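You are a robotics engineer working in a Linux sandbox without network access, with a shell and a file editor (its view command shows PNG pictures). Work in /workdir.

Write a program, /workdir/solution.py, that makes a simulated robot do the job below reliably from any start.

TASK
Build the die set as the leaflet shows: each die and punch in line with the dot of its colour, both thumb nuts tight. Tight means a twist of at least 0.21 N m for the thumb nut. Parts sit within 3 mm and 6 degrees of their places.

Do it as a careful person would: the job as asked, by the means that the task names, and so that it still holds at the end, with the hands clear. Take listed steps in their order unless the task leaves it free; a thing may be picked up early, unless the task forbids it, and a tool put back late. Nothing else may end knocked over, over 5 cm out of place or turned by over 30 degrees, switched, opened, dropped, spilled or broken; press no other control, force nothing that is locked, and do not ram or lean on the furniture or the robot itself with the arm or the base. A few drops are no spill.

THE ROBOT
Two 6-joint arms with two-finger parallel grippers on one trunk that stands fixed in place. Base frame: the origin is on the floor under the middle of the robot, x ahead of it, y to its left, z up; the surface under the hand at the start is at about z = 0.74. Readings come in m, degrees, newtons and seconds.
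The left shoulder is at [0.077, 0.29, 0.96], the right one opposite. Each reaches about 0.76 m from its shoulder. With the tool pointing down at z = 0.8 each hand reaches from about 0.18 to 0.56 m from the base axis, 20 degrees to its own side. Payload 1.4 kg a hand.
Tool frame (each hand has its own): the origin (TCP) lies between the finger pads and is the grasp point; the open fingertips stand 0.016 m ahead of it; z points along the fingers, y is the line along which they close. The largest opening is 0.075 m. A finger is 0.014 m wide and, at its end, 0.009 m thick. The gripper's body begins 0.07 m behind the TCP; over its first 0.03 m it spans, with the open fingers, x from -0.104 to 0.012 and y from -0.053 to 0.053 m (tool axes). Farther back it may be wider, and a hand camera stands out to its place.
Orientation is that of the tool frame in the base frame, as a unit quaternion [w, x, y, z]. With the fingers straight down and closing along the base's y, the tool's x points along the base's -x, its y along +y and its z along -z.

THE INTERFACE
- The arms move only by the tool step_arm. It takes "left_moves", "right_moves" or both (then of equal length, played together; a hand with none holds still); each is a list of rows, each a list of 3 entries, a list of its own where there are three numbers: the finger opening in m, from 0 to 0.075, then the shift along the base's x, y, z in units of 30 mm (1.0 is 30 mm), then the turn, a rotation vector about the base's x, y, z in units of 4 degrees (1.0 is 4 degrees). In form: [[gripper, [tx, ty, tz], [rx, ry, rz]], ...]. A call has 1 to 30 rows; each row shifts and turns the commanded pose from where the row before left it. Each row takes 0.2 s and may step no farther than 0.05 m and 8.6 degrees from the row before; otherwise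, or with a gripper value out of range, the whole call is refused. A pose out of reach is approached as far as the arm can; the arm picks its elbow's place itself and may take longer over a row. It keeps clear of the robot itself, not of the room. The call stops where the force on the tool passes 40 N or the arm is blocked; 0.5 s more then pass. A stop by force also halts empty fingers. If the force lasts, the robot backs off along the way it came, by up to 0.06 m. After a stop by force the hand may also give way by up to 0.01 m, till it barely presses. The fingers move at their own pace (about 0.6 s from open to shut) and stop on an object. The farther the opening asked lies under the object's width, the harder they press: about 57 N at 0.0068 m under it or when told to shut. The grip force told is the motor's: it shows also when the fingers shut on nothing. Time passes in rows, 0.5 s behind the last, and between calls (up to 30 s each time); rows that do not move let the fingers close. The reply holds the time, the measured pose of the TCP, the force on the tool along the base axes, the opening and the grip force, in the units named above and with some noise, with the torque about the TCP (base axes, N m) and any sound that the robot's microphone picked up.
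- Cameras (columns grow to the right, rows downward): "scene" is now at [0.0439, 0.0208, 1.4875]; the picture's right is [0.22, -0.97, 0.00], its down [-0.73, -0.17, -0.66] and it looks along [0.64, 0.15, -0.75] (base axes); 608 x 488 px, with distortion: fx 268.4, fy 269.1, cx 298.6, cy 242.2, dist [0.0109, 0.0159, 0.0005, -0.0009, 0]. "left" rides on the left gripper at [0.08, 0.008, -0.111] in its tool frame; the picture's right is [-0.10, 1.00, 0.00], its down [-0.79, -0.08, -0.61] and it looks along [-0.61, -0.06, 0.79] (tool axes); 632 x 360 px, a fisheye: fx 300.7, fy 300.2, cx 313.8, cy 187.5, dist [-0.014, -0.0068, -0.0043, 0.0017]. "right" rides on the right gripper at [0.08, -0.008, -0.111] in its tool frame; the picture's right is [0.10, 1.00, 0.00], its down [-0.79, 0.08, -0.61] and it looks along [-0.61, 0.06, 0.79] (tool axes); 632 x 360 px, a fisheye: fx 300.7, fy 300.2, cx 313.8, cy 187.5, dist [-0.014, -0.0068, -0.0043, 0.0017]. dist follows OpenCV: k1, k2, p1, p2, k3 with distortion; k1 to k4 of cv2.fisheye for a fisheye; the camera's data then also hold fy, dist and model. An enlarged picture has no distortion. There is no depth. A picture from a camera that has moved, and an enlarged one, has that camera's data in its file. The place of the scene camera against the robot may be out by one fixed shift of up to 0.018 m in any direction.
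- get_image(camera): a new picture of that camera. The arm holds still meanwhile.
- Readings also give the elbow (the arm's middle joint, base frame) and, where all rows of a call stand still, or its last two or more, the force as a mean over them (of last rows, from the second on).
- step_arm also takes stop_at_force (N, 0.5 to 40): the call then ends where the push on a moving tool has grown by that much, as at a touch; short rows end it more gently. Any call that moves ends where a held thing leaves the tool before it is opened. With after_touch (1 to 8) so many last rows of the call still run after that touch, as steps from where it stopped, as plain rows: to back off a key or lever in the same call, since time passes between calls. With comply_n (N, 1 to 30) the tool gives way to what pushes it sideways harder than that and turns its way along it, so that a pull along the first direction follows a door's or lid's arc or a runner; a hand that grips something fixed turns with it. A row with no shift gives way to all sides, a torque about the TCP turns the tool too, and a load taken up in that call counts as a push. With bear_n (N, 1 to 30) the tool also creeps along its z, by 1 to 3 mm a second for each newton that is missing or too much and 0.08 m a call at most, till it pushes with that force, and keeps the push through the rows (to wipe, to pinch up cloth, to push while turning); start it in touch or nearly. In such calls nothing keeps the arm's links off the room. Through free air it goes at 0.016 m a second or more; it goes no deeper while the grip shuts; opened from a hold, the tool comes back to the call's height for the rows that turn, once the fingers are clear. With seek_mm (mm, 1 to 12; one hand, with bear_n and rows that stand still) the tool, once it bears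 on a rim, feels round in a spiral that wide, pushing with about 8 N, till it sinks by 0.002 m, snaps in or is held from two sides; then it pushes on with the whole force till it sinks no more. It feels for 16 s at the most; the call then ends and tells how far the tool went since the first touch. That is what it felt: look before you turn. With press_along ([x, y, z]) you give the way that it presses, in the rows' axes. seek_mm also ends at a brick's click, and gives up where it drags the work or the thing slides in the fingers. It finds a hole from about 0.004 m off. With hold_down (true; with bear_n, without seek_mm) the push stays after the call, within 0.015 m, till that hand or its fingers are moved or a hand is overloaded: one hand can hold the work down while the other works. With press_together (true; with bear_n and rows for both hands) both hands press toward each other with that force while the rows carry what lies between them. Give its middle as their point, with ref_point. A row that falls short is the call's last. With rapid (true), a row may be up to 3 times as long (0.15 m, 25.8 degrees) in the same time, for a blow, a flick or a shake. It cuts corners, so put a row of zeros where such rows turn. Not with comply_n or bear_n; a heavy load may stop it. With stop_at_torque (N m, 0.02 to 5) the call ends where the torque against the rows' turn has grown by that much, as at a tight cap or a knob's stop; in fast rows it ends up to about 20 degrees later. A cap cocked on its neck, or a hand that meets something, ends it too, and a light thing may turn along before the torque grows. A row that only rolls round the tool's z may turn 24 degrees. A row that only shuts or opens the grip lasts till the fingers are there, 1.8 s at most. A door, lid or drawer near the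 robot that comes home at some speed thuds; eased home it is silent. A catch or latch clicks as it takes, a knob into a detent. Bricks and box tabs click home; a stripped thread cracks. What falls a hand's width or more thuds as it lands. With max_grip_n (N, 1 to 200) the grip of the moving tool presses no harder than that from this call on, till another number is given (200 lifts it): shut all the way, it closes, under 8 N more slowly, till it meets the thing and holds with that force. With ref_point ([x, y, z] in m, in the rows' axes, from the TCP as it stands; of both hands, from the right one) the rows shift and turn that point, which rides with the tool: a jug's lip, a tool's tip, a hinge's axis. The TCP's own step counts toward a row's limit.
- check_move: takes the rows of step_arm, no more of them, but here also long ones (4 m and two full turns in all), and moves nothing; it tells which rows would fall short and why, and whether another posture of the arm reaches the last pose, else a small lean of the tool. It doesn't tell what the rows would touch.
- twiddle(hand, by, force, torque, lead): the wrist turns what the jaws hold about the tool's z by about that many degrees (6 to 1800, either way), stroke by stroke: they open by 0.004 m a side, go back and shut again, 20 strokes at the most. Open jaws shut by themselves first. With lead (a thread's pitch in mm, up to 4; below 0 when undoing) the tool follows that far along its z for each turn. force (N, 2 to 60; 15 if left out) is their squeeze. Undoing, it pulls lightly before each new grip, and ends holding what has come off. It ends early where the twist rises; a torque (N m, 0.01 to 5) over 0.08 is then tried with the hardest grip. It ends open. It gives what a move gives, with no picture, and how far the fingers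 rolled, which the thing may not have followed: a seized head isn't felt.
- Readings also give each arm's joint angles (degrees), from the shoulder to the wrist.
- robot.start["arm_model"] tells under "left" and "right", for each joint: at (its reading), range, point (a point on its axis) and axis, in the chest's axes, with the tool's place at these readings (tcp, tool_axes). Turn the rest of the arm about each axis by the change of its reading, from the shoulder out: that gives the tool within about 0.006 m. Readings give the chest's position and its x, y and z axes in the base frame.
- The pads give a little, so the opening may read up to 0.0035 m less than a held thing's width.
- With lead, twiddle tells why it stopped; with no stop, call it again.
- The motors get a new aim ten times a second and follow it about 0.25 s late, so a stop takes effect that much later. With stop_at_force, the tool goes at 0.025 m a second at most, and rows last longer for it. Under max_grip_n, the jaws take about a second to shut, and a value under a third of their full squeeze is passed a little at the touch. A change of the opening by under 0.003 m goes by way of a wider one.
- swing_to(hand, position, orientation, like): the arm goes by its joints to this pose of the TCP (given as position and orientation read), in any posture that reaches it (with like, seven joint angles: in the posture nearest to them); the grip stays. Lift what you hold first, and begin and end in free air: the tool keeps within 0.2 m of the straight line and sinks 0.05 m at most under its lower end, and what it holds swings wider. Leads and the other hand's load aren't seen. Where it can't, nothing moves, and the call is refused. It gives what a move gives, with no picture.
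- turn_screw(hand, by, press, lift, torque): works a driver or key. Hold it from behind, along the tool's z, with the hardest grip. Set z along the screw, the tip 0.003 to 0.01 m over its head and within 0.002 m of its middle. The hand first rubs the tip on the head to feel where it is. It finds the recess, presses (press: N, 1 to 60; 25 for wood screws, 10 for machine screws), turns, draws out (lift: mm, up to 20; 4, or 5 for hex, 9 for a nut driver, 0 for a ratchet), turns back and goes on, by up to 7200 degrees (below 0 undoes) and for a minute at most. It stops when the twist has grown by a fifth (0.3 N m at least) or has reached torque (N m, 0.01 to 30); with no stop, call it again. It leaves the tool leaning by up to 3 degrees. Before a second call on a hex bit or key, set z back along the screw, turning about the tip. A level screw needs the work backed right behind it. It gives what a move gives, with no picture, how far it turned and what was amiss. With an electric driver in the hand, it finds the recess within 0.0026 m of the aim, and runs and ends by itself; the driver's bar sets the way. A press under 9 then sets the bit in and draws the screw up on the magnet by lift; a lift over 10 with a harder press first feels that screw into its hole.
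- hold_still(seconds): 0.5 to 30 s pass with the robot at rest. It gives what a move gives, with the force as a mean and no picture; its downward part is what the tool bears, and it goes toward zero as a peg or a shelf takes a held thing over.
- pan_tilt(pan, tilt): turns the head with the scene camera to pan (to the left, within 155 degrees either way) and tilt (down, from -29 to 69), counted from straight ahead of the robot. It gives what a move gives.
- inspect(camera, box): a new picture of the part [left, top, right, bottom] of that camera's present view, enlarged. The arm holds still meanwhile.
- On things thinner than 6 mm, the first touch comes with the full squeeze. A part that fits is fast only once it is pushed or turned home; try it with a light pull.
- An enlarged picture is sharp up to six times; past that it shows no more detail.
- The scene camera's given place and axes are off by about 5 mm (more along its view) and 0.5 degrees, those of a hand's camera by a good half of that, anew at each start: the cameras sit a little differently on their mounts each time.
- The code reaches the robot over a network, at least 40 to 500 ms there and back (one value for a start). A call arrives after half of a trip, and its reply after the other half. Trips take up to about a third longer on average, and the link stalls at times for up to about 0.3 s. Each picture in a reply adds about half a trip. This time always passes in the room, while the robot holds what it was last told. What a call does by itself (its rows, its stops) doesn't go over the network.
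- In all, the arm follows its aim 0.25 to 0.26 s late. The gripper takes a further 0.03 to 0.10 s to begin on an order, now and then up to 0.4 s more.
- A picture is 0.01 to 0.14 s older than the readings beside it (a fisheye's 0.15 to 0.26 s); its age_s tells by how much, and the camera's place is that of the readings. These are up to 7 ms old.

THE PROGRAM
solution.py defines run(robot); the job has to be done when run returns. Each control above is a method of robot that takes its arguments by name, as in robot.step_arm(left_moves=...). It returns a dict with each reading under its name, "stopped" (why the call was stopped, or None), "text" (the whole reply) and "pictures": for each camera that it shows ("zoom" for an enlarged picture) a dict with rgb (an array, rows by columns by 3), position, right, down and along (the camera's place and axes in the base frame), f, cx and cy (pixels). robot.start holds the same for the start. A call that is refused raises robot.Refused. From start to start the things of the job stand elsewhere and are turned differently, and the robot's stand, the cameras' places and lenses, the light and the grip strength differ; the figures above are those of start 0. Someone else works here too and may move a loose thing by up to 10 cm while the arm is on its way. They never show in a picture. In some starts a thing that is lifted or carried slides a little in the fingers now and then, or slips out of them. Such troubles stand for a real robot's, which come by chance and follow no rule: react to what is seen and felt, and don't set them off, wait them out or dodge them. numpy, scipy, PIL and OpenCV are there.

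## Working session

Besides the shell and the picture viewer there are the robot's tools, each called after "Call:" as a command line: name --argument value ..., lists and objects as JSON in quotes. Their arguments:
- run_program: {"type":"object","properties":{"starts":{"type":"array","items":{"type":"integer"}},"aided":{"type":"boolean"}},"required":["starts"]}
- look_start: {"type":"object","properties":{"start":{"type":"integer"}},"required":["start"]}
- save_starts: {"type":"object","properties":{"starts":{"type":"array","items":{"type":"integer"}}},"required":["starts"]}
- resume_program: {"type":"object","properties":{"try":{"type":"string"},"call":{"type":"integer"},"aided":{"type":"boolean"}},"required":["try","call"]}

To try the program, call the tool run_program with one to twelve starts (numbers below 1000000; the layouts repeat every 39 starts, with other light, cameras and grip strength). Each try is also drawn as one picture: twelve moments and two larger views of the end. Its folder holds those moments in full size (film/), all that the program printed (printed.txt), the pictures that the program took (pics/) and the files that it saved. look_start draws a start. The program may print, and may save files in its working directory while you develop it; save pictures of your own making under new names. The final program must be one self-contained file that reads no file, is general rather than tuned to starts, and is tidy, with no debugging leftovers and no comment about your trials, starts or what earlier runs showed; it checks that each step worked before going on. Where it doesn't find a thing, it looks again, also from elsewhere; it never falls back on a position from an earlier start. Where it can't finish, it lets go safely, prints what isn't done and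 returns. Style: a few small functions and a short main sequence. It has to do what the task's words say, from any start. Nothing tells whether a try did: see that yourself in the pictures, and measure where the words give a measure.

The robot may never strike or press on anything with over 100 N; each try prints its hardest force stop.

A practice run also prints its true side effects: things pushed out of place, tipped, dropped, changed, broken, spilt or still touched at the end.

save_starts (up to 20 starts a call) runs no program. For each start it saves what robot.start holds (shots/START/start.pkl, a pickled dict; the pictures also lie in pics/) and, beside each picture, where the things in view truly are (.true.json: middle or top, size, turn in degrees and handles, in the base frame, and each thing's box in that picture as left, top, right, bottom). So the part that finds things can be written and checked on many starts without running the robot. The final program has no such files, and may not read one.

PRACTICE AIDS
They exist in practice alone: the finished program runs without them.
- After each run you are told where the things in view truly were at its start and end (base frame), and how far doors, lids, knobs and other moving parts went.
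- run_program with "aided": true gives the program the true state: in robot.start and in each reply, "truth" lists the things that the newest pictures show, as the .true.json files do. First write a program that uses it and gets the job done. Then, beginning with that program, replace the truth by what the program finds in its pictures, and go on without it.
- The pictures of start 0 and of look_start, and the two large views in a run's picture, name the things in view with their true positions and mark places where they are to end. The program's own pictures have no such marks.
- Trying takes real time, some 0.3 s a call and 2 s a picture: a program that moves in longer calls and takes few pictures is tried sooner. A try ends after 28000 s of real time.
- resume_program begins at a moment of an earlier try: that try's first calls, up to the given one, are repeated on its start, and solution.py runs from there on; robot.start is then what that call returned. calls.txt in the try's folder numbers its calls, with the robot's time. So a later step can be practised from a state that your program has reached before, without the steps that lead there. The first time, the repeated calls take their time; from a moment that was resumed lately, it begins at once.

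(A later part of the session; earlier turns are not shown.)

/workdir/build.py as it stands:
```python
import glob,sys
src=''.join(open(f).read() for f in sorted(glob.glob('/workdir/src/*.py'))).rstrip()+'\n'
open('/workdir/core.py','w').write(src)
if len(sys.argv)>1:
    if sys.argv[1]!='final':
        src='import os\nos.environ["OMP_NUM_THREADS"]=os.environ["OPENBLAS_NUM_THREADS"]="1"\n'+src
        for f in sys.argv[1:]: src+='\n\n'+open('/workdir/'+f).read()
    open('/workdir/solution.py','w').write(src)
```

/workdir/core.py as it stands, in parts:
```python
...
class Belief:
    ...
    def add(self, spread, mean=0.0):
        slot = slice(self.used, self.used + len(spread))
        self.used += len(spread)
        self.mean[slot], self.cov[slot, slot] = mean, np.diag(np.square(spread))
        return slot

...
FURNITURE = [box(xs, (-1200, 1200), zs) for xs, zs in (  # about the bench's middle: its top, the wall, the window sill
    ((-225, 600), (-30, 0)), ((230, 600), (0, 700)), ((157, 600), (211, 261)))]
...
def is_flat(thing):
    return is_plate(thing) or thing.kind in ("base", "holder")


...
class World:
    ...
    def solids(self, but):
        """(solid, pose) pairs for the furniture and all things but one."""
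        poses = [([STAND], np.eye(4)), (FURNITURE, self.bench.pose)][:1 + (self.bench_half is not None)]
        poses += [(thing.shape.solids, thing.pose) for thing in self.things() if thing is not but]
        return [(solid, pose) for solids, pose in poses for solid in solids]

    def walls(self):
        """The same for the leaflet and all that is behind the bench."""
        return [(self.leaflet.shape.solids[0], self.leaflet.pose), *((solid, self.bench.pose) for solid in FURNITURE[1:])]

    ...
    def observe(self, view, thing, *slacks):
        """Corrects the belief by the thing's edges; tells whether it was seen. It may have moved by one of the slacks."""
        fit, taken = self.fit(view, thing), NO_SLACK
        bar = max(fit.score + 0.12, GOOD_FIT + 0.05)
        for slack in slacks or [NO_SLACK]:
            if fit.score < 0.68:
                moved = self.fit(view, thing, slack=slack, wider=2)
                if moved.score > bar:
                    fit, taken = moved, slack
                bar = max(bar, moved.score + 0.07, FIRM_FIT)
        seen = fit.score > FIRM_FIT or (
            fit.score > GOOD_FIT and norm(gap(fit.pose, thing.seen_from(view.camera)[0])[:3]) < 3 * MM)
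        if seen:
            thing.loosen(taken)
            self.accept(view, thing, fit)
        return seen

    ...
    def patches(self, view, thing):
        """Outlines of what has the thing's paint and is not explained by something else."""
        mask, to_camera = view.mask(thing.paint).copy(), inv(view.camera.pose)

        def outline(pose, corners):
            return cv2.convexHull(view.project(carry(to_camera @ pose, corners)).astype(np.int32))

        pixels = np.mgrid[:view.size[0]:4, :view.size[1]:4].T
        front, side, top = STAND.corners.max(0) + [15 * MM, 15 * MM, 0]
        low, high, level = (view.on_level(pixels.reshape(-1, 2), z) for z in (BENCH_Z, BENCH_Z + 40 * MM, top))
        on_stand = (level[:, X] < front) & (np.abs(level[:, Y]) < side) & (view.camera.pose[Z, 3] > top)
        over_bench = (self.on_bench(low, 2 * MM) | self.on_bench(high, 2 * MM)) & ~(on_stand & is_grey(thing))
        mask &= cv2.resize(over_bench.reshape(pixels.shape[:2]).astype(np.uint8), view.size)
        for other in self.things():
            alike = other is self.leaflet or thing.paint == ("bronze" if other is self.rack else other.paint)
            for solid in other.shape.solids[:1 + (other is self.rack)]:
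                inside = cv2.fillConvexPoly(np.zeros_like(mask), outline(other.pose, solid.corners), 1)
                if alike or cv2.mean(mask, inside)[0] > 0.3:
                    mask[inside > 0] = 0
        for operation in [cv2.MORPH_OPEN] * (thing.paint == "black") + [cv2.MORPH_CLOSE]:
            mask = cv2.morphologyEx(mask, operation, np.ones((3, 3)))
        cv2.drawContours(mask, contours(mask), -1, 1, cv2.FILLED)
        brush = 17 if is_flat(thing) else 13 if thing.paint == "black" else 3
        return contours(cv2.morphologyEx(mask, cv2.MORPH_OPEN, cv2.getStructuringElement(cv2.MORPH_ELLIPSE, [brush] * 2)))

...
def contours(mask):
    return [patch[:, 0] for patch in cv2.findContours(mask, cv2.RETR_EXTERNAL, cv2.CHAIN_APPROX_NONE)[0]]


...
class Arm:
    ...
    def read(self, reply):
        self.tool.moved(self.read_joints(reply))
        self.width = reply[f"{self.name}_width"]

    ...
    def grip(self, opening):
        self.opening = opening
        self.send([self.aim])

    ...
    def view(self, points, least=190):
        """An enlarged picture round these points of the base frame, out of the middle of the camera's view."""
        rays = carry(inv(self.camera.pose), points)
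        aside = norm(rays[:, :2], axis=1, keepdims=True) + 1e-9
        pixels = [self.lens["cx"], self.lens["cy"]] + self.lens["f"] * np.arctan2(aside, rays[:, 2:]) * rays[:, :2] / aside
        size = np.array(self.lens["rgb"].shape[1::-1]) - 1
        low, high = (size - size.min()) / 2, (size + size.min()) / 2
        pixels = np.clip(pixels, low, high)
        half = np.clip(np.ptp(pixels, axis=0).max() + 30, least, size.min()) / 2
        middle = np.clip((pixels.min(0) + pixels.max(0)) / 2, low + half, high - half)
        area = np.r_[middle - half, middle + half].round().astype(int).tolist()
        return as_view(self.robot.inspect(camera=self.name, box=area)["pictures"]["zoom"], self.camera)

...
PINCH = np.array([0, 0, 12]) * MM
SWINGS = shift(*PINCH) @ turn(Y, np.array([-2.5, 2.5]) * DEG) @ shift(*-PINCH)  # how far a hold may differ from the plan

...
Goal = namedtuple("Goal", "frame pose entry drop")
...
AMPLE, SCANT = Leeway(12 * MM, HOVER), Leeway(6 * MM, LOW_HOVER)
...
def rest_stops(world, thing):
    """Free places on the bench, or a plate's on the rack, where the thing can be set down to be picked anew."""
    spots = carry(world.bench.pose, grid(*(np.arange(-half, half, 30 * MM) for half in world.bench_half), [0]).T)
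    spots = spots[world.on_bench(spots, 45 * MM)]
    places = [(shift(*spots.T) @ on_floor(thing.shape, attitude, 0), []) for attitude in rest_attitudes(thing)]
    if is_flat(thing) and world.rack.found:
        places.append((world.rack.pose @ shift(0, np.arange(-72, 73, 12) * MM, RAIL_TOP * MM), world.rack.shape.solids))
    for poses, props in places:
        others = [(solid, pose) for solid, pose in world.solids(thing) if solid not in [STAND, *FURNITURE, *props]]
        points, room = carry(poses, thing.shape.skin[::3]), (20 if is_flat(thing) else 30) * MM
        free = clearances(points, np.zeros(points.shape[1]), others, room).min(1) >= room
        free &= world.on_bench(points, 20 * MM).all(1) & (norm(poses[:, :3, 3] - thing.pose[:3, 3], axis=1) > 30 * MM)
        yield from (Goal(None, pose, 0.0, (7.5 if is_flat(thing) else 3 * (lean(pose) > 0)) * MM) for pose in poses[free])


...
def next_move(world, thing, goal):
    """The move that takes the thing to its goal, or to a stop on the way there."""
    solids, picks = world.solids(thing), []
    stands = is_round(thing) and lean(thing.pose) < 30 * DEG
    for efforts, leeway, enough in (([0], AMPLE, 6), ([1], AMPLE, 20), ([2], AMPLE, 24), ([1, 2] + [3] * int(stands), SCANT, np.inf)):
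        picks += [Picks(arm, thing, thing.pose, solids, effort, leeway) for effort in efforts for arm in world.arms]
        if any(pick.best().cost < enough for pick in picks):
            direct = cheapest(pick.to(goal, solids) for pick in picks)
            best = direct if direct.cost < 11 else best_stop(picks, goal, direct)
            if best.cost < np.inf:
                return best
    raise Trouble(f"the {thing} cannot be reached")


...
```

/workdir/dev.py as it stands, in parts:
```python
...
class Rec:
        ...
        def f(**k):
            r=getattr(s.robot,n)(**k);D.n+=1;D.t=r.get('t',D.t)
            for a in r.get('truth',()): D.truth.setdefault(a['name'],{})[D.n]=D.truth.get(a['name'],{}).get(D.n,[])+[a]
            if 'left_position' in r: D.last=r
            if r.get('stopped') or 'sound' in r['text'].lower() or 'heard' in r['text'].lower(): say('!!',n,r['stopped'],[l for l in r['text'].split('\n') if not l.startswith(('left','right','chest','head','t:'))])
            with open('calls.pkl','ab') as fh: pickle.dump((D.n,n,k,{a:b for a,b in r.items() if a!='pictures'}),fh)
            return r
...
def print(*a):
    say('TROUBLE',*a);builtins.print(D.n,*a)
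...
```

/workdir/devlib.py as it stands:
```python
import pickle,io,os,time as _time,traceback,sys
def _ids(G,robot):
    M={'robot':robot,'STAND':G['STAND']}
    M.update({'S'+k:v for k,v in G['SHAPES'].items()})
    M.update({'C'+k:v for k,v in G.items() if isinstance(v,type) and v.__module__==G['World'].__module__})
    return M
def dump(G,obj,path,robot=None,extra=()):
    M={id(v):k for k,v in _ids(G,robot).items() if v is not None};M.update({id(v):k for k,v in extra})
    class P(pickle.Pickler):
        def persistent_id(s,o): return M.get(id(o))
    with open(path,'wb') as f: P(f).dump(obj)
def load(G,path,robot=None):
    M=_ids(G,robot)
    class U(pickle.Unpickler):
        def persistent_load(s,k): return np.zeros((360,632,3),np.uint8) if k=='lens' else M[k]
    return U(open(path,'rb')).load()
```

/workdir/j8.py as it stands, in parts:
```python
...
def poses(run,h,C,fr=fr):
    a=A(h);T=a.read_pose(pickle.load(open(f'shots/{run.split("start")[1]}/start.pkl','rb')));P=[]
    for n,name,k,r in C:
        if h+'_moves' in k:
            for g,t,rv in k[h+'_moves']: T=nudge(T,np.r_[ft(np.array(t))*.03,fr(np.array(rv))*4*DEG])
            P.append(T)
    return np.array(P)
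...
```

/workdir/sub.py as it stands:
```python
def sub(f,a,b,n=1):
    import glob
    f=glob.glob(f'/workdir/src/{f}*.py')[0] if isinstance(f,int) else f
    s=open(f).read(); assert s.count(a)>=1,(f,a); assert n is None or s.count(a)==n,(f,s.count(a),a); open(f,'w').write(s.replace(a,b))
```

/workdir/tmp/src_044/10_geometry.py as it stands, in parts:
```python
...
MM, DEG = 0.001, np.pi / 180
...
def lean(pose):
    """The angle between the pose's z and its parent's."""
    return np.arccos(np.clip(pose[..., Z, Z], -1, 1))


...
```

```bash
cd /workdir; cat src/85_nuts.py src/90_main.py; ls runs/044_start34; ls runs | tail -12
```

```text
# ---------------------------------------------------------------- tightening the nuts

NUT_SEAT, NUT_OPEN, NUT_PINCH = 112 * MM, 40 * MM, 26 * MM
SNUG, TIGHT = 0.15, 0.3  # N m
CLOCKWISE = turn(Z, np.arange(360, -361, -5) * DEG)


def over_seat(nut):
    return nut.seen_from(nut.goal.frame)[0][Z, 3] - NUT_SEAT


def on_stud(nut):
    """The stud's frame at the height of the nut's foot."""
    return nut.goal.frame.pose @ shift(nut.goal.pose[X, 3], 0, NUT_SEAT + over_seat(nut))


def strokes(arm, nut):
    """For each tilt of the hand, the longest stroke round the nut: its worth, the arm and the tool poses."""
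    solids, seat = arm.world.solids(nut), up(-over_seat(nut), on_stud(nut))
    for tilt in np.array([0, -10, 10, -20, 20, 30]) * DEG:
        holds = CLOCKWISE @ up(TIP_HEIGHT["nut"] * MM, tilted(tilt))
        clear = pose_costs(arm, seat @ holds, HOVER, NUT_OPEN, solids, 4 * MM) < 9
        stretches = np.split(np.arange(len(holds)), np.flatnonzero(np.diff(clear)) + 1)
        stroke = max(stretches, key=lambda stretch: clear[stretch].sum())
        spare = min(len(stroke) // 8, 2)
        if clear[stroke].sum() > 4:
            yield len(stroke) / (1 + abs(tilt)), arm, holds[stroke[spare:len(stroke) - spare]]


def nut_gap(arm, nut):
    """Sees how high the nut is over its seat."""
    nut.loosen(np.diag(sigmas([0.1, 0.1, 1], 0.2)))
    if not look(arm, nut):
        raise Trouble(f"the {nut} is not seen on its stud")
    return over_seat(nut)


def turn_nut(arm, nut, holds, pinch, stride, twist):
    """One stroke there and back; tells whether it ended because the twist grew by that much."""
    tools = on_stud(nut) @ holds
    arm.settle(tools[0], 1 * MM, 1 * MM, tries=3)
    arm.grip(pinch)
    if not grips(arm, nut):
        raise Trouble(f"the grip on the {nut} failed")
    stopped = arm.sweep(up(-1.5 * MM, tools), stride, free=False, stop_at_torque=twist)
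    reached = norm(arm.tool.rough_joints(tools) - arm.tool.q, axis=1).argmin()
    arm.grip(NUT_OPEN)
    arm.sweep(tools[max(reached, 1)::-1], 15 * MM)
    return stopped


def reach_nut(world, nut):
    """Brings the hand that has the best stroke round the nut; returns the arm and that stroke."""
    options = [stroke for arm in world.arms for stroke in strokes(arm, nut)]
    if not options:
        raise Trouble(f"there is no room to turn the {nut}")
    _, arm, holds = max(options, key=lambda stroke: stroke[0])
    take_turn(arm)
    arm.opening = NUT_OPEN
    approach(arm, lambda: up(HOVER, on_stud(nut) @ holds[0]), nut)
    nut_gap(arm, nut)
    for height in (HOVER, 12 * MM):
        arm.settle(up(height, on_stud(nut) @ holds[0]), 2 * MM, 3 * MM)
    arm.slide(on_stud(nut) @ holds[0])
    return arm, holds


def screw_down(world, nut, to_the_end):
    """Runs the nut down with a light pinch, to just over its seat or till it resists a slow turn with the hardest grip."""
    arm, holds = reach_nut(world, nut)
    for _ in range(1000 // len(holds)):
        if nut_gap(arm, nut) < 1.5 * MM and not to_the_end:
            break
        if turn_nut(arm, nut, holds, NUT_PINCH, 15 * MM, SNUG) and nut_gap(arm, nut) < 3 * MM:
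            if not to_the_end or turn_nut(arm, nut, holds[:10], 0.0, 3 * MM, TIGHT):
                break
    else:
        raise Trouble(f"the {nut} does not go down")
    arm.rise(HOVER)
    nut.tight = to_the_end


def tighten(robot, world, nut, to_the_end=True):
    for _ in range(4):
        with survived():
            return screw_down(world, nut, to_the_end)
        install(robot, world, nut, nut.goal, in_order=False)
    raise Trouble(f"the {nut} is not tight")


# ---------------------------------------------------------------- the job

def assemble(robot, world, dots):
    for thing, goal in steps(world, dots):
        install(robot, world, thing, goal)
    first, second = world.parts("nut")
    tighten(robot, world, first, to_the_end=False)  # one nut alone would rock the top plate over the punches' heads
    tighten(robot, world, second)
    tighten(robot, world, first)


def stand_clear(world):
    """Sets down what a hand still holds, and takes both hands away from the work."""
    for arm in world.arms:
        for action in (free_hand, Arm.park):
            try:
                action(arm)
            except (Trouble, arm.robot.Refused) as trouble:
                print(trouble)


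def run(robot):
    world = World()
    world.arms = [Arm(robot, world, name) for name in SIDES]
    try:
        dots = survey(robot, world)
        for arm in world.arms[::-1]:
            get_bearings(arm)
        assemble(robot, world, dots)
    except (Trouble, robot.Refused) as trouble:
        print(f"Stopped: {trouble}.")
    stand_clear(world)
    undone = ([f"fitting the {thing}" for thing in world.kit[2:] if not thing.fitted]
              + [f"tightening the {nut}" for nut in world.parts("nut") if not nut.tight])
    print("Not done: " + ", ".join(undone) + "." if undone else "The die set is built, and both nuts are tight.")
calls.pkl
calls.txt
dev.log
film
film.png
pics
printed.txt
snap
solution.py
040_start45
040_start63
041_start32
043_start32
044_start34
044_start35
044_start36
044_start37
044_start38
044_start44
044_start51
044_start72
```

```bash
cd /workdir; cat > tmp/tidy.py <<'EOF'
import sys; sys.path.insert(0,'/workdir')
from sub import sub
sub(50,'''        return [(self.leaflet.shape.solids[0], self.leaflet.pose), *((solid, self.bench.pose) for solid in FURNITURE[1:])]''',
'''        behind = [(solid, self.bench.pose) for solid in FURNITURE[1:]]
        return [(self.leaflet.shape.solids[0], self.leaflet.pose), *behind]''')
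sub(50,'''"""Corrects the belief by the thing's edges; tells whether it was seen. It may have moved by one of the slacks."""''',
'''"""Corrects the belief by the thing's edges, allowing for one of the slacks; tells whether it was seen."""''')
sub(50,'''        return contours(cv2.morphologyEx(mask, cv2.MORPH_OPEN, cv2.getStructuringElement(cv2.MORPH_ELLIPSE, [brush] * 2)))''',
'''        disc = cv2.getStructuringElement(cv2.MORPH_ELLIPSE, [brush] * 2)
        return contours(cv2.morphologyEx(mask, cv2.MORPH_OPEN, disc))''')
sub(60,'''        pixels = [self.lens["cx"], self.lens["cy"]] + self.lens["f"] * np.arctan2(aside, rays[:, 2:]) * rays[:, :2] / aside''',
'''        bearings = np.arctan2(aside, rays[:, 2:])
        pixels = [self.lens["cx"], self.lens["cy"]] + self.lens["f"] * bearings * rays[:, :2] / aside''')
sub(70,'''  # how far a hold may differ from the plan''','''  # how a hold may differ from the plan''')
sub(70,'''        yield from (Goal(None, pose, 0.0, (7.5 if is_flat(thing) else 3 * (lean(pose) > 0)) * MM) for pose in poses[free])''',
'''        for pose in poses[free]:
            yield Goal(None, pose, 0.0, (7.5 if is_flat(thing) else 3 * (lean(pose) > 0)) * MM)''')
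sub(70,'''    for efforts, leeway, enough in (([0], AMPLE, 6), ([1], AMPLE, 20), ([2], AMPLE, 24), ([1, 2] + [3] * int(stands), SCANT, np.inf)):''',
'''    rounds = ([0], AMPLE, 6), ([1], AMPLE, 20), ([2], AMPLE, 24), ([1, 2, 3] if stands else [1, 2], SCANT, np.inf)
    for efforts, leeway, enough in rounds:''')
sub(85,'''"""Runs the nut down with a light pinch, to just over its seat or till it resists a slow turn with the hardest grip."""''',
'''"""Runs the nut down with a light pinch, to just over its seat or till it resists a slow turn in a hard grip."""''')
EOF
python tmp/tidy.py; awk 'length>120 {print FILENAME": "FNR": "length}' src/*.py; diff -r tmp/src_044 src; sed -n 1,30p src/10_geometry.py; env | grep -i thread; python -c "import numpy; numpy.show_config()" | grep -i 'name\|thread' | head; python -c "import threadpoolctl" 
```

```text
diff -r tmp/src_044/50_world.py src/50_world.py
61c61,62
<         return [(self.leaflet.shape.solids[0], self.leaflet.pose), *((solid, self.bench.pose) for solid in FURNITURE[1:])]
---
>         behind = [(solid, self.bench.pose) for solid in FURNITURE[1:]]
>         return [(self.leaflet.shape.solids[0], self.leaflet.pose), *behind]
80c81
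<         """Corrects the belief by the thing's edges; tells whether it was seen. It may have moved by one of the slacks."""
---
>         """Corrects the belief by the thing's edges, allowing for one of the slacks; tells whether it was seen."""
144c145,146
<         return contours(cv2.morphologyEx(mask, cv2.MORPH_OPEN, cv2.getStructuringElement(cv2.MORPH_ELLIPSE, [brush] * 2)))
---
>         disc = cv2.getStructuringElement(cv2.MORPH_ELLIPSE, [brush] * 2)
>         return contours(cv2.morphologyEx(mask, cv2.MORPH_OPEN, disc))
diff -r tmp/src_044/60_arm.py src/60_arm.py
293c293,294
<         pixels = [self.lens["cx"], self.lens["cy"]] + self.lens["f"] * np.arctan2(aside, rays[:, 2:]) * rays[:, :2] / aside
---
>         bearings = np.arctan2(aside, rays[:, 2:])
>         pixels = [self.lens["cx"], self.lens["cy"]] + self.lens["f"] * bearings * rays[:, :2] / aside
diff -r tmp/src_044/70_plan.py src/70_plan.py
10c10
< SWINGS = shift(*PINCH) @ turn(Y, np.array([-2.5, 2.5]) * DEG) @ shift(*-PINCH)  # how far a hold may differ from the plan
---
> SWINGS = shift(*PINCH) @ turn(Y, np.array([-2.5, 2.5]) * DEG) @ shift(*-PINCH)  # how a hold may differ from the plan
265c265,266
<         yield from (Goal(None, pose, 0.0, (7.5 if is_flat(thing) else 3 * (lean(pose) > 0)) * MM) for pose in poses[free])
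---
>         for pose in poses[free]:
>             yield Goal(None, pose, 0.0, (7.5 if is_flat(thing) else 3 * (lean(pose) > 0)) * MM)
303c304,305
<     for efforts, leeway, enough in (([0], AMPLE, 6), ([1], AMPLE, 20), ([2], AMPLE, 24), ([1, 2] + [3] * int(stands), SCANT, np.inf)):
---
>     rounds = ([0], AMPLE, 6), ([1], AMPLE, 20), ([2], AMPLE, 24), ([1, 2, 3] if stands else [1, 2], SCANT, np.inf)
>     for efforts, leeway, enough in rounds:
diff -r tmp/src_044/85_nuts.py src/85_nuts.py
71c71
<     """Runs the nut down with a light pinch, to just over its seat or till it resists a slow turn with the hardest grip."""
---
>     """Runs the nut down with a light pinch, to just over its seat or till it resists a slow turn in a hard grip."""
"""Builds the die set: dies, spacers, stripper plate, springs, punch plate, punches, top plate, nuts.

One Kalman filter holds the poses of all things together with the errors of both arms and all
cameras. Pictures correct it by fitting the edges of simple shapes. Every part is picked and
fitted under the eye of the hand camera, and checked before the next one is begun.
"""
from collections import namedtuple
from contextlib import contextmanager
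from copy import copy
from functools import cache, cached_property
from itertools import permutations, product

import cv2
import numpy as np
from numpy.linalg import inv, norm
from scipy.ndimage import minimum_filter1d
from scipy.spatial import ConvexHull
from scipy.spatial.transform import Rotation

MM, DEG = 0.001, np.pi / 180
X, Y, Z = 0, 1, 2
BENCH_Z = 0.74


class Trouble(Exception):
    """A step did not work."""


@contextmanager
def survived():
      "name": "gcc",
      "name": "cython",
      "name": "gcc",
      "name": "scipy-openblas",
      "openblas configuration": "OpenBLAS 0.3.30  USE64BITINT DYNAMIC_ARCH NO_AFFINITY Haswell MAX_THREADS=64",
      "name": "scipy-openblas",
      "openblas configuration": "OpenBLAS 0.3.30  USE64BITINT DYNAMIC_ARCH NO_AFFINITY Haswell MAX_THREADS=64",
numpy/__config__.py:155: UserWarning: Install `pyyaml` for better output
  warnings.warn("Install `pyyaml` for better output", stacklevel=1)
Traceback (most recent call last):
  File "<string>", line 1, in <module>
    import threadpoolctl
ModuleNotFoundError: No module named 'threadpoolctl'
```

```bash
cd /workdir; cat dev.py x7.py; cat fk.sh; python build.py; grep -n "print(" core.py; python -m pyflakes core.py 2>&1 | head
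```

```text
exec(open('/workdir/devlib.py').read())
np.set_printoptions(precision=1,suppress=True,linewidth=220)
G=globals();D=type('D',(),dict(n=0,t=0,world=None,log=open('dev.log','w',buffering=1),depth=0,rob=None,last=None,truth={},cpu=0))
os.makedirs('snap',exist_ok=True)
import builtins
def say(*a): builtins.print(f'{D.n:4d} {D.t:6.1f}'+' '*D.depth,*a,file=D.log)
class Rec:
    def __init__(s,robot): s.robot=robot;s.start=robot.start;s.Refused=robot.Refused
    def __getattr__(s,n):
        def f(**k):
            r=getattr(s.robot,n)(**k);D.n+=1;D.t=r.get('t',D.t)
            for a in r.get('truth',()): D.truth.setdefault(a['name'],{})[D.n]=D.truth.get(a['name'],{}).get(D.n,[])+[a]
            if 'left_position' in r: D.last=r
            if r.get('stopped') or 'sound' in r['text'].lower() or 'heard' in r['text'].lower(): say('!!',n,r['stopped'],[l for l in r['text'].split('\n') if not l.startswith(('left','right','chest','head','t:'))])
            with open('calls.pkl','ab') as fh: pickle.dump((D.n,n,k,{a:b for a,b in r.items() if a!='pictures'}),fh)
            return r
        return f
def snap(name,obj): dump(G,obj,f'snap/{name}.pkl',D.rob,[('lens',a.lens['rgb']) for a in D.world.arms])
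def wrap(owner,name,before=None,after=None):
    f=G[name] if owner is None else getattr(owner,name)
    def g(*a,**k):
        c=before(*a,**k) if before else None;D.depth+=1
        try: r=f(*a,**k)
        finally: D.depth-=1
        if after: after(c,r,*a,**k)
        return r
    G.__setitem__(name,g) if owner is None else setattr(owner,name,g)
def tw(t): return np.r_[t[:3]/MM,t[3:]/DEG]
def _view(c,v,arm,*a,**k): snap(f'{D.n:04d}',(D.world,arm.name,v.focal,v.centre))
wrap(Arm,'view',after=_view)
def _fit(c,f,w,view,thing,bodies=None,**k):
    if bodies is None and (f.pose is not None): D.fits.append(f'{f.score:.2f}')
D.fits=[]
wrap(World,'fit',after=_fit)
def _ob0(w,view,thing,*a,**k): D.fits=[];return thing.seen_from(view.camera.parent)[0]
def _ob(c,r,w,view,thing,*a,**k):
    if not D.fits: return
    p=thing.seen_from(view.camera.parent)[0];s=''
    if view.camera.parent: s=f'sd{np.sqrt(np.diag(thing.doubt(view.camera.parent)))[:3]/MM}'
    say('see' if r else 'MISS',thing,'/'.join(D.fits),'d',tw(gap(p,c)),s,f'f{view.focal:.0f}')
wrap(World,'observe',_ob0,_ob)
wrap(World,'search',after=lambda c,r,w,v,t:say('search',t,r,t.pose[:3,3]/MM,f'L{lean(t.pose)/DEG:.0f}',t.parent))
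def _sl(c,r,arm,pose,*a,**k): say('slide',f'{norm(c)/MM:.1f}','miss',tw(gap(pose,arm.tool.pose)),'F',D.last[arm.name+'_force'])
wrap(Arm,'slide',lambda arm,pose,*a,**k:gap(pose,arm.tool.pose)[:3],_sl)
wrap(Arm,'travel',after=lambda c,r,arm,q:say('travel',arm.name,q/DEG,'miss',(q-arm.tool.q)/DEG))
wrap(Arm,'grip',after=lambda c,r,arm,o:say('grip',f'{o/MM:.1f} -> {arm.width/MM:.1f}',D.last[arm.name+'_gripper_force']))
wrap(Arm,'see_fingers',after=lambda c,r,arm:say('fingers',r,tw(arm.world.belief.mean[arm.camera.slot])))
def _pk(arm,t,g,o): say('PICK',t,arm.name,f'tilt {np.degrees(np.arcsin(-g[2,0])):.0f} roll {np.degrees(np.arcsin(g[2,1])):.0f}',g[:3,3]/MM,'SCANT'*(o==SCANT))
wrap(None,'pick',_pk,lambda c,r,arm,t,g,o:say('hold',tw(gap(t.seen_from(arm.tool)[0],inv(g)))))
wrap(None,'put',lambda arm,g:(say('PUT',arm.held,g.frame,g.pose[:3,3]/MM),arm.held)[1],lambda t,r,arm,g:say('result',t,(inv(placed(g))@t.pose)[:3,3]/MM,f'L{lean(inv(placed(g))@t.pose)/DEG:.1f}'))
wrap(None,'next_move',lambda *a,**k:_time.process_time(),lambda c,r,*a,**k:say(f'plan cost {r.cost:.1f} {_time.process_time()-c:.1f}s'))
wrap(None,'plan_release',after=lambda c,r,arm,g:say(f'release {r[1]/MM:.1f}'))
wrap(None,'look_at_work',after=lambda c,r,arm,g:say('over',(inv(placed(g)@turn(Z,heading(inv(placed(g))@arm.held.pose)*0))@arm.held.pose)[:3,3]/MM,f'entry {g.entry/MM:.0f} L{lean(inv(placed(g))@arm.held.pose)/DEG:.1f}'))
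def begin(robot):
    """a fresh world, or the one saved at the moment named in /workdir/resume.txt"""
    rob=D.rob=Rec(robot)
    if robot.start.get('t',0)>0:
        run,n=[l.split() for l in open('/workdir/resume.txt') if l.split()[0].split('start')[1]==os.getcwd().split('start')[-1]][0];D.n=int(n)
        D.world,state=load(G,f'/workdir/runs/{run}/snap/cp{int(n):04d}.pkl',rob)
        for a in D.world.arms: vars(a.tool).setdefault('load',NO_LOAD)
        rob.start=dict(robot.start,pictures={'scene':dict(rgb=np.zeros((488,608,3),np.uint8),**state.pop('scene'))},)
        return rob,D.world,state
    D.world=World();D.world.arms=[Arm(rob,D.world,h) for h in SIDES]
    return rob,D.world,None
def checkpoint(**state):
    p=D.rob.start['pictures']['scene'];say('CHECKPOINT',D.n)
    snap(f'cp{D.n:04d}',(D.world,dict(state,scene={k:p[k] for k in('f','cx','cy')})))
def guarded(f):
    def run(robot):
        try: f(robot)
        except Exception as e:
            say(traceback.format_exc());builtins.print('EXC',D.n,repr(e)[:200])
        builtins.print('cpu',round(_time.process_time()))
    return run
def print(*a):
    say('TROUBLE',*a);builtins.print(D.n,*a)
def job(robot,upto=99):
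    rob,w,st=begin(robot)
    if st is None:
        dots=survey(rob,w);say(dots)
        for arm in w.arms[::-1]: get_bearings(arm)
        st=dict(dots=dots)
    D.dots=st['dots']
    for t in w.kit: vars(t).setdefault('tight',False);vars(t).setdefault('goal',None)
    try: assemble(rob,w,D.dots)
    except Trouble as e: print('STOP',e)
    checkpoint(dots=D.dots);stand_clear(w)
    builtins.print('undone',[str(t) for t in w.kit[2:] if not t.fitted],[t.tight for t in w.parts('nut')])
    return rob,w
_install,_tighten=install,tighten
def install(robot,w,t,g,**k):
    t.goal=g
    if not t.fitted or k:
        if hasattr(D,'dots') and not k: checkpoint(dots=D.dots)
        _install(robot,w,t,g,**k)
def tighten(robot,w,t,to_the_end=True):
    if not t.tight and (to_the_end or over_seat(t)>2*MM):
        if hasattr(D,'dots'): checkpoint(dots=D.dots)
        _tighten(robot,w,t,to_the_end)
def _sw(c,r,arm,poses,stride,free=True,**k):
    if k: say('sweep',len(poses),k,r,'J6',D.last[arm.name+'_joint angles'][-1],'F',D.last[arm.name+'_force'],'T',D.last[arm.name+'_wrist_torque'],D.last[arm.name+'_gripper_force'])
wrap(Arm,'sweep',after=_sw)
wrap(None,'turn_nut',after=lambda c,r,arm,nut,h,p,*a:say('NUT',arm.name,len(h)*5,f'gap {over_seat(nut)/MM:.1f}',r))
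def _ez(c,r,arm,p,s):
    if c[1:-1].min(initial=1)<5*MM and c.min()<min(c[0],c[-1])-.5*MM or r[0] is not p: say(f'leeway {c.min()/MM:.1f} room {r[1].min()/MM:.1f} ends {c[0]/MM:.1f} {c[-1]/MM:.1f} bent',np.abs(r[0]-p).max(0)/DEG)
wrap(Arm,'eased',lambda arm,p,s:arm.room(p,s),_ez)
@guarded
def run(robot):
    job(robot)
cd /workdir; python build.py; for s in ${@:-$(ls -d runs/008_start* | sed 's/.*start//' | sort -n)}; do echo $s; done | xargs -P2 -I{} sh -c 'python fake.py {} 2>&1 | tail -${T:-12} | uniq | cut -c1-150; grep -h leeway tmp/fake{}/dev.log | awk "{printf \"%s:%s/%s \",\$1,\$4,\$6} END{print \"\"}"'
35:        print(trouble)
838:        (x, y), (length, depth), yaw = footprint(view.on_level(np.vstack(patches), BENCH_Z))
887:            middle, (length, _), yaw = footprint(view.on_level(patch, z + top))
1005:def footprint(points):
2062:            print(trouble)
2197:                print(trouble)
2209:        print(f"Stopped: {trouble}.")
2213:    print("Not done: " + ", ".join(undone) + "." if undone else "The die set is built, and both nuts are tight.")
python3.13: No module named pyflakes
```

```bash
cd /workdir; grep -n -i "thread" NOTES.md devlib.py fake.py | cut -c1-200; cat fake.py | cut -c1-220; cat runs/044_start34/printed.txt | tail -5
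```

```text
fake.py:3:os.environ["OMP_NUM_THREADS"]=os.environ["OPENBLAS_NUM_THREADS"]="1"
"""kinematic stand-in: python fake.py start [upto] ; log in tmp/fake<start>/dev.log"""
import sys,os
os.environ["OMP_NUM_THREADS"]=os.environ["OPENBLAS_NUM_THREADS"]="1"
import dv
s=int(sys.argv[1]);w0=dv.true_world(s);st=dv.start_of(s)
os.makedirs(f'/workdir/tmp/fake{s}',exist_ok=True);os.chdir(f'/workdir/tmp/fake{s}')
import core
G=vars(core);exec(open('/workdir/dev.py').read(),G)
from core import *
class Fake:
    class Refused(Exception): pass
    def __init__(s): s.start=st;s.t=0;s.width={h:.075 for h in SIDES};s.pose={}
    def reply(s):
        r=dict(t=s.t,stopped=None,text='')
        for h,side in SIDES.items():
            q=np.clip(joints_for(side,s.pose[h]),*JOINT_RANGE.T);P=links(side,q)[-1];x,y,z,w=Rotation.from_matrix(P[:3,:3]).as_quat()
            r.update({h+'_position':P[:3,3],h+'_orientation':[w,x,y,z],h+'_joint angles':np.insert(q/DEG,2,0),h+'_width':s.width[h],h+'_force':[0,0,0],h+'_gripper_force':0,h+'_wrist_torque':[0,0,0]})
        return r
    def step_arm(s,**k):
        for h in SIDES:
            for g,t,r in k.get(h+'_moves',()):
                assert norm(t)*.03<=.05 and norm(r)*4<=8.6 and 0<=g<=.075
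                s.pose[h]=nudge(s.pose[h],np.r_[np.array(t)*.03,np.array(r)*4*DEG]);s.t+=.2
                if g<.03 and all(t.fitted for t in w0.kit[2:]): s.width[h]=.0285
                elif g>0: s.width[h]=g
                else:
                    a=[a for a in w0.arms if a.name==h][0];p=a.tool.pose[:3,3]
                    s.width[h]=grip_width(a.held or min(w0.kit[2:],key=lambda t:norm(t.pose[:3,3]+[0,0,t.shape.height]-p)-.06*is_flat(t)*is_over(t,p)))-.001
        s.t+=.8;r=s.reply()
        if 'stop_at_torque' in k:
            a=[a for a in w0.arms if a.name+'_moves' in k][0];t=min(w0.parts('nut'),key=lambda t:norm(t.pose[:3,3]-a.tool.pose[:3,3]));z=max(over_seat(t)-.002,0)
            t.put(w0.base,shift(t.goal.pose[0,3],0,.112+z),sigmas(.3,.3))
            if z==0: r['stopped']='twist'
        return r
F=Fake();rob=D.rob=Rec(F);D.world=w0
for a in w0.arms: a.robot=rob;F.pose[a.name]=a.aim.copy()
def view(arm,*a,**k): F.t+=.5;D.n+=1
Arm.view=view;World.observe=lambda *a,**k:True;Arm.lag=lambda s,q:np.full(6,1e-9);Arm.droop=lambda s,q:np.zeros(6)
def bv(robot,world):
    for arm in world.arms: arm.park()
World.find_leaflet=lambda *a:None;World.search=lambda *a:True
G['bench_view']=bv;G['snap']=lambda *a:None
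for a in w0.arms: a.park()
if os.environ.get('HOOK'): exec(open('/workdir/'+os.environ['HOOK']).read())
dots=dict(zip(COLOURS,STATIONS));t0=dv.time.time()
try:
    for arm in w0.arms[::-1]: get_bearings(arm)
    for t in w0.kit: t.tight=False
    assemble(rob,w0,dots);stand_clear(w0)
    if 'fake_more' in globals(): fake_more(rob,w0)
except Trouble as e: builtins.print('FAIL',e)
builtins.print(s,f'calls {D.n} sim {F.t:.0f}s cpu {dv.time.time()-t0:.0f}s picks',open('dev.log').read().count('PICK'))
115 the blue die is not where it was
undone [] [True, True]
cpu 353
```

```bash
cd /workdir; grep -n "\.tight\|\.goal\b.*=\|self\.kit\|world\.kit *=\|\.fitted *=\|self\.goal\|tight *=" core.py | cut -c1-170; sed -n '/^def install/,/^# ------/p' core.py; sed -n '/^def survey/,/^def /p' core.py; cat > tmp/und.py <<'EOF'
import ast,builtins,sys
src=open('/workdir/core.py').read();t=ast.parse(src)
import symtable
top=symtable.symtable(src,'core','exec');defined={s.get_name() for s in top.get_symbols() if s.is_assigned() or s.is_imported() or s.is_namespace()}|set(dir(builtins))
used=set()
def walk(tb):
    for s in tb.get_symbols():
        if s.is_referenced() and (s.is_global() or tb is top): used.add(s.get_name())
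    for c in tb.get_children(): walk(c)
walk(top)
print('undefined',used-defined);print('unused',sorted(defined-used-set(dir(builtins))))
attrs={n.attr for n in ast.walk(t) if isinstance(n,ast.Attribute)}
print('unused methods',[f.name for c in t.body if isinstance(c,ast.ClassDef) for f in c.body if isinstance(f,ast.FunctionDef) and f.name not in attrs and not f.name.startswith('__')])
EOF
python tmp/und.py
```

```text
432:        self.found, self.fitted, self.tight, self.mishaps, self.goal = False, False, False, 0, None
776:        self.kit = [Thing(self.belief, kind, paint) for kind, paint in KIT]
777:        self.base, self.holder = self.kit[:2]
783:        return [thing for thing in self.kit + [self.leaflet, self.rack] if thing.found]
786:        return [thing for thing in self.kit if thing.kind == kind and paint in (None, thing.paint)]
987:        for plate in filter(is_plate, self.kit):
2049:    thing.goal, thing.fitted = goal, False
2058:            in_order, thing.fitted = True, is_at(thing, goal)
2168:    nut.tight = to_the_end
2175:        install(robot, world, nut, nut.goal, in_order=False)
2212:              + [f"tightening the {nut}" for nut in world.parts("nut") if not nut.tight])
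def install(robot, world, thing, goal, in_order=True):
    """Brings the thing to its goal; after a mishap, starts afresh from a new look at the bench."""
    thing.goal, thing.fitted = goal, False
    for _ in range(9):
        try:
            if not (in_order and thing.found):
                recover(robot, world, thing)
            if not is_at(thing, goal):
                move = next_move(world, thing, goal)
                pick(move.arm, thing, move.grasp, move.leeway)
                put(move.arm, move.goal)
            in_order, thing.fitted = True, is_at(thing, goal)
            if thing.fitted:
                return
        except Trouble as trouble:
            print(trouble)
            in_order, thing.mishaps = False, thing.mishaps + 1
    raise Trouble(f"the {thing} is not in its place")


def steps(world, dots):
    """The leaflet's steps: each thing with its goal."""
    def goal(x, z, entry, drop, frame=world.base):
        return Goal(frame, shift(x * MM, 0, z * MM), entry * MM, drop * MM)

    punch_plate = world.parts("punch plate")[0]
    for colour, x in sorted(dots.items(), key=lambda dot: abs(dot[1])):
        yield world.parts("die", colour)[0], goal(x, 12, 12, 3)
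    for spacer, x in zip(world.parts("spacer"), PILLARS):
        yield spacer, goal(x, 24, 104, 45)
    yield world.parts("stripper plate")[0], goal(0, 40, 88, 30)
    for spring, x in zip(world.parts("spring"), PILLARS):
        yield spring, goal(x, 48, 80, 20)
    yield punch_plate, goal(0, 80, 48, 6)
    way = np.sign(punch_plate.seen_from(world.base)[0][X, X])
    for colour, x in dots.items():
        yield world.parts("punch", colour)[0], goal(way * x, -41, 51, 27, punch_plate)
    yield world.parts("top plate")[0], goal(0, 100, 28, 3)
    for nut, x in zip(world.parts("nut"), PILLARS):
        yield nut, goal(x, 119.5, 8.5, 3)


# ---------------------------------------------------------------- tightening the nuts
def survey(robot, world):
    for arm in world.arms:
        arm.see_fingers()
        arm.park()
    for pan, tilt in ((12, 55), (24, 50), (0, 60), (12, 45)):
        robot.pan_tilt(pan=pan, tilt=tilt)
        with survived():
            return scan_bench(robot, world)
    raise Trouble("the kit is not found")


def take_turn(arm):
undefined set()
unused ['run']
unused methods []
```

```bash
cd /workdir; cat devlib.py | cut -c1-200 | head -40; grep -n -i "start [0-9]\|trial\|earlier run\|TODO\|debug\|run 0" core.py | head
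```

```text
import pickle,io,os,time as _time,traceback,sys
def _ids(G,robot):
    M={'robot':robot,'STAND':G['STAND']}
    M.update({'S'+k:v for k,v in G['SHAPES'].items()})
    M.update({'C'+k:v for k,v in G.items() if isinstance(v,type) and v.__module__==G['World'].__module__})
    return M
def dump(G,obj,path,robot=None,extra=()):
    M={id(v):k for k,v in _ids(G,robot).items() if v is not None};M.update({id(v):k for k,v in extra})
    class P(pickle.Pickler):
        def persistent_id(s,o): return M.get(id(o))
    with open(path,'wb') as f: P(f).dump(obj)
def load(G,path,robot=None):
    M=_ids(G,robot)
    class U(pickle.Unpickler):
        def persistent_load(s,k): return np.zeros((360,632,3),np.uint8) if k=='lens' else M[k]
    return U(open(path,'rb')).load()
```

```bash
cd /workdir; python - <<'EOF'
import sys; sys.path.insert(0,'/workdir')
from sub import sub
sub(10,'''from collections import namedtuple
from contextlib import contextmanager
from copy import copy
from functools import cache, cached_property
from itertools import permutations, product

''','''import os
from collections import namedtuple
from contextlib import contextmanager
from copy import copy
from functools import cache, cached_property
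from itertools import permutations, product

os.environ.setdefault("OPENBLAS_NUM_THREADS", "1")  # the matrices are small: more threads only cost time

''')
EOF
python build.py final; cp -r src tmp/src_045; head -24 solution.py; grep -c "" solution.py; grep -n "open(\|pickle\|np.load\|truth\|exec(" solution.py; python tmp/und.py; T=2 timeout 150 bash fk.sh 3; cmp core.py solution.py; python -c "
import random
s=random.sample(range(100,1000000),5);print(s,[x%39 for x in s])"
```

```text
"""Builds the die set: dies, spacers, stripper plate, springs, punch plate, punches, top plate, nuts.

One Kalman filter holds the poses of all things together with the errors of both arms and all
cameras. Pictures correct it by fitting the edges of simple shapes. Every part is picked and
fitted under the eye of the hand camera, and checked before the next one is begun.
"""
import os
from collections import namedtuple
from contextlib import contextmanager
from copy import copy
from functools import cache, cached_property
from itertools import permutations, product

os.environ.setdefault("OPENBLAS_NUM_THREADS", "1")  # the matrices are small: more threads only cost time

import cv2
import numpy as np
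from numpy.linalg import inv, norm
from scipy.ndimage import minimum_filter1d
from scipy.spatial import ConvexHull
from scipy.spatial.transform import Rotation

MM, DEG = 0.001, np.pi / 180
X, Y, Z = 0, 1, 2
2216
undefined set()
unused ['run']
unused methods []
3 calls 507 sim 759s cpu 124s picks 18

[712542, 356780, 488483, 685297, 608714] [12, 8, 8, 28, 2]
```

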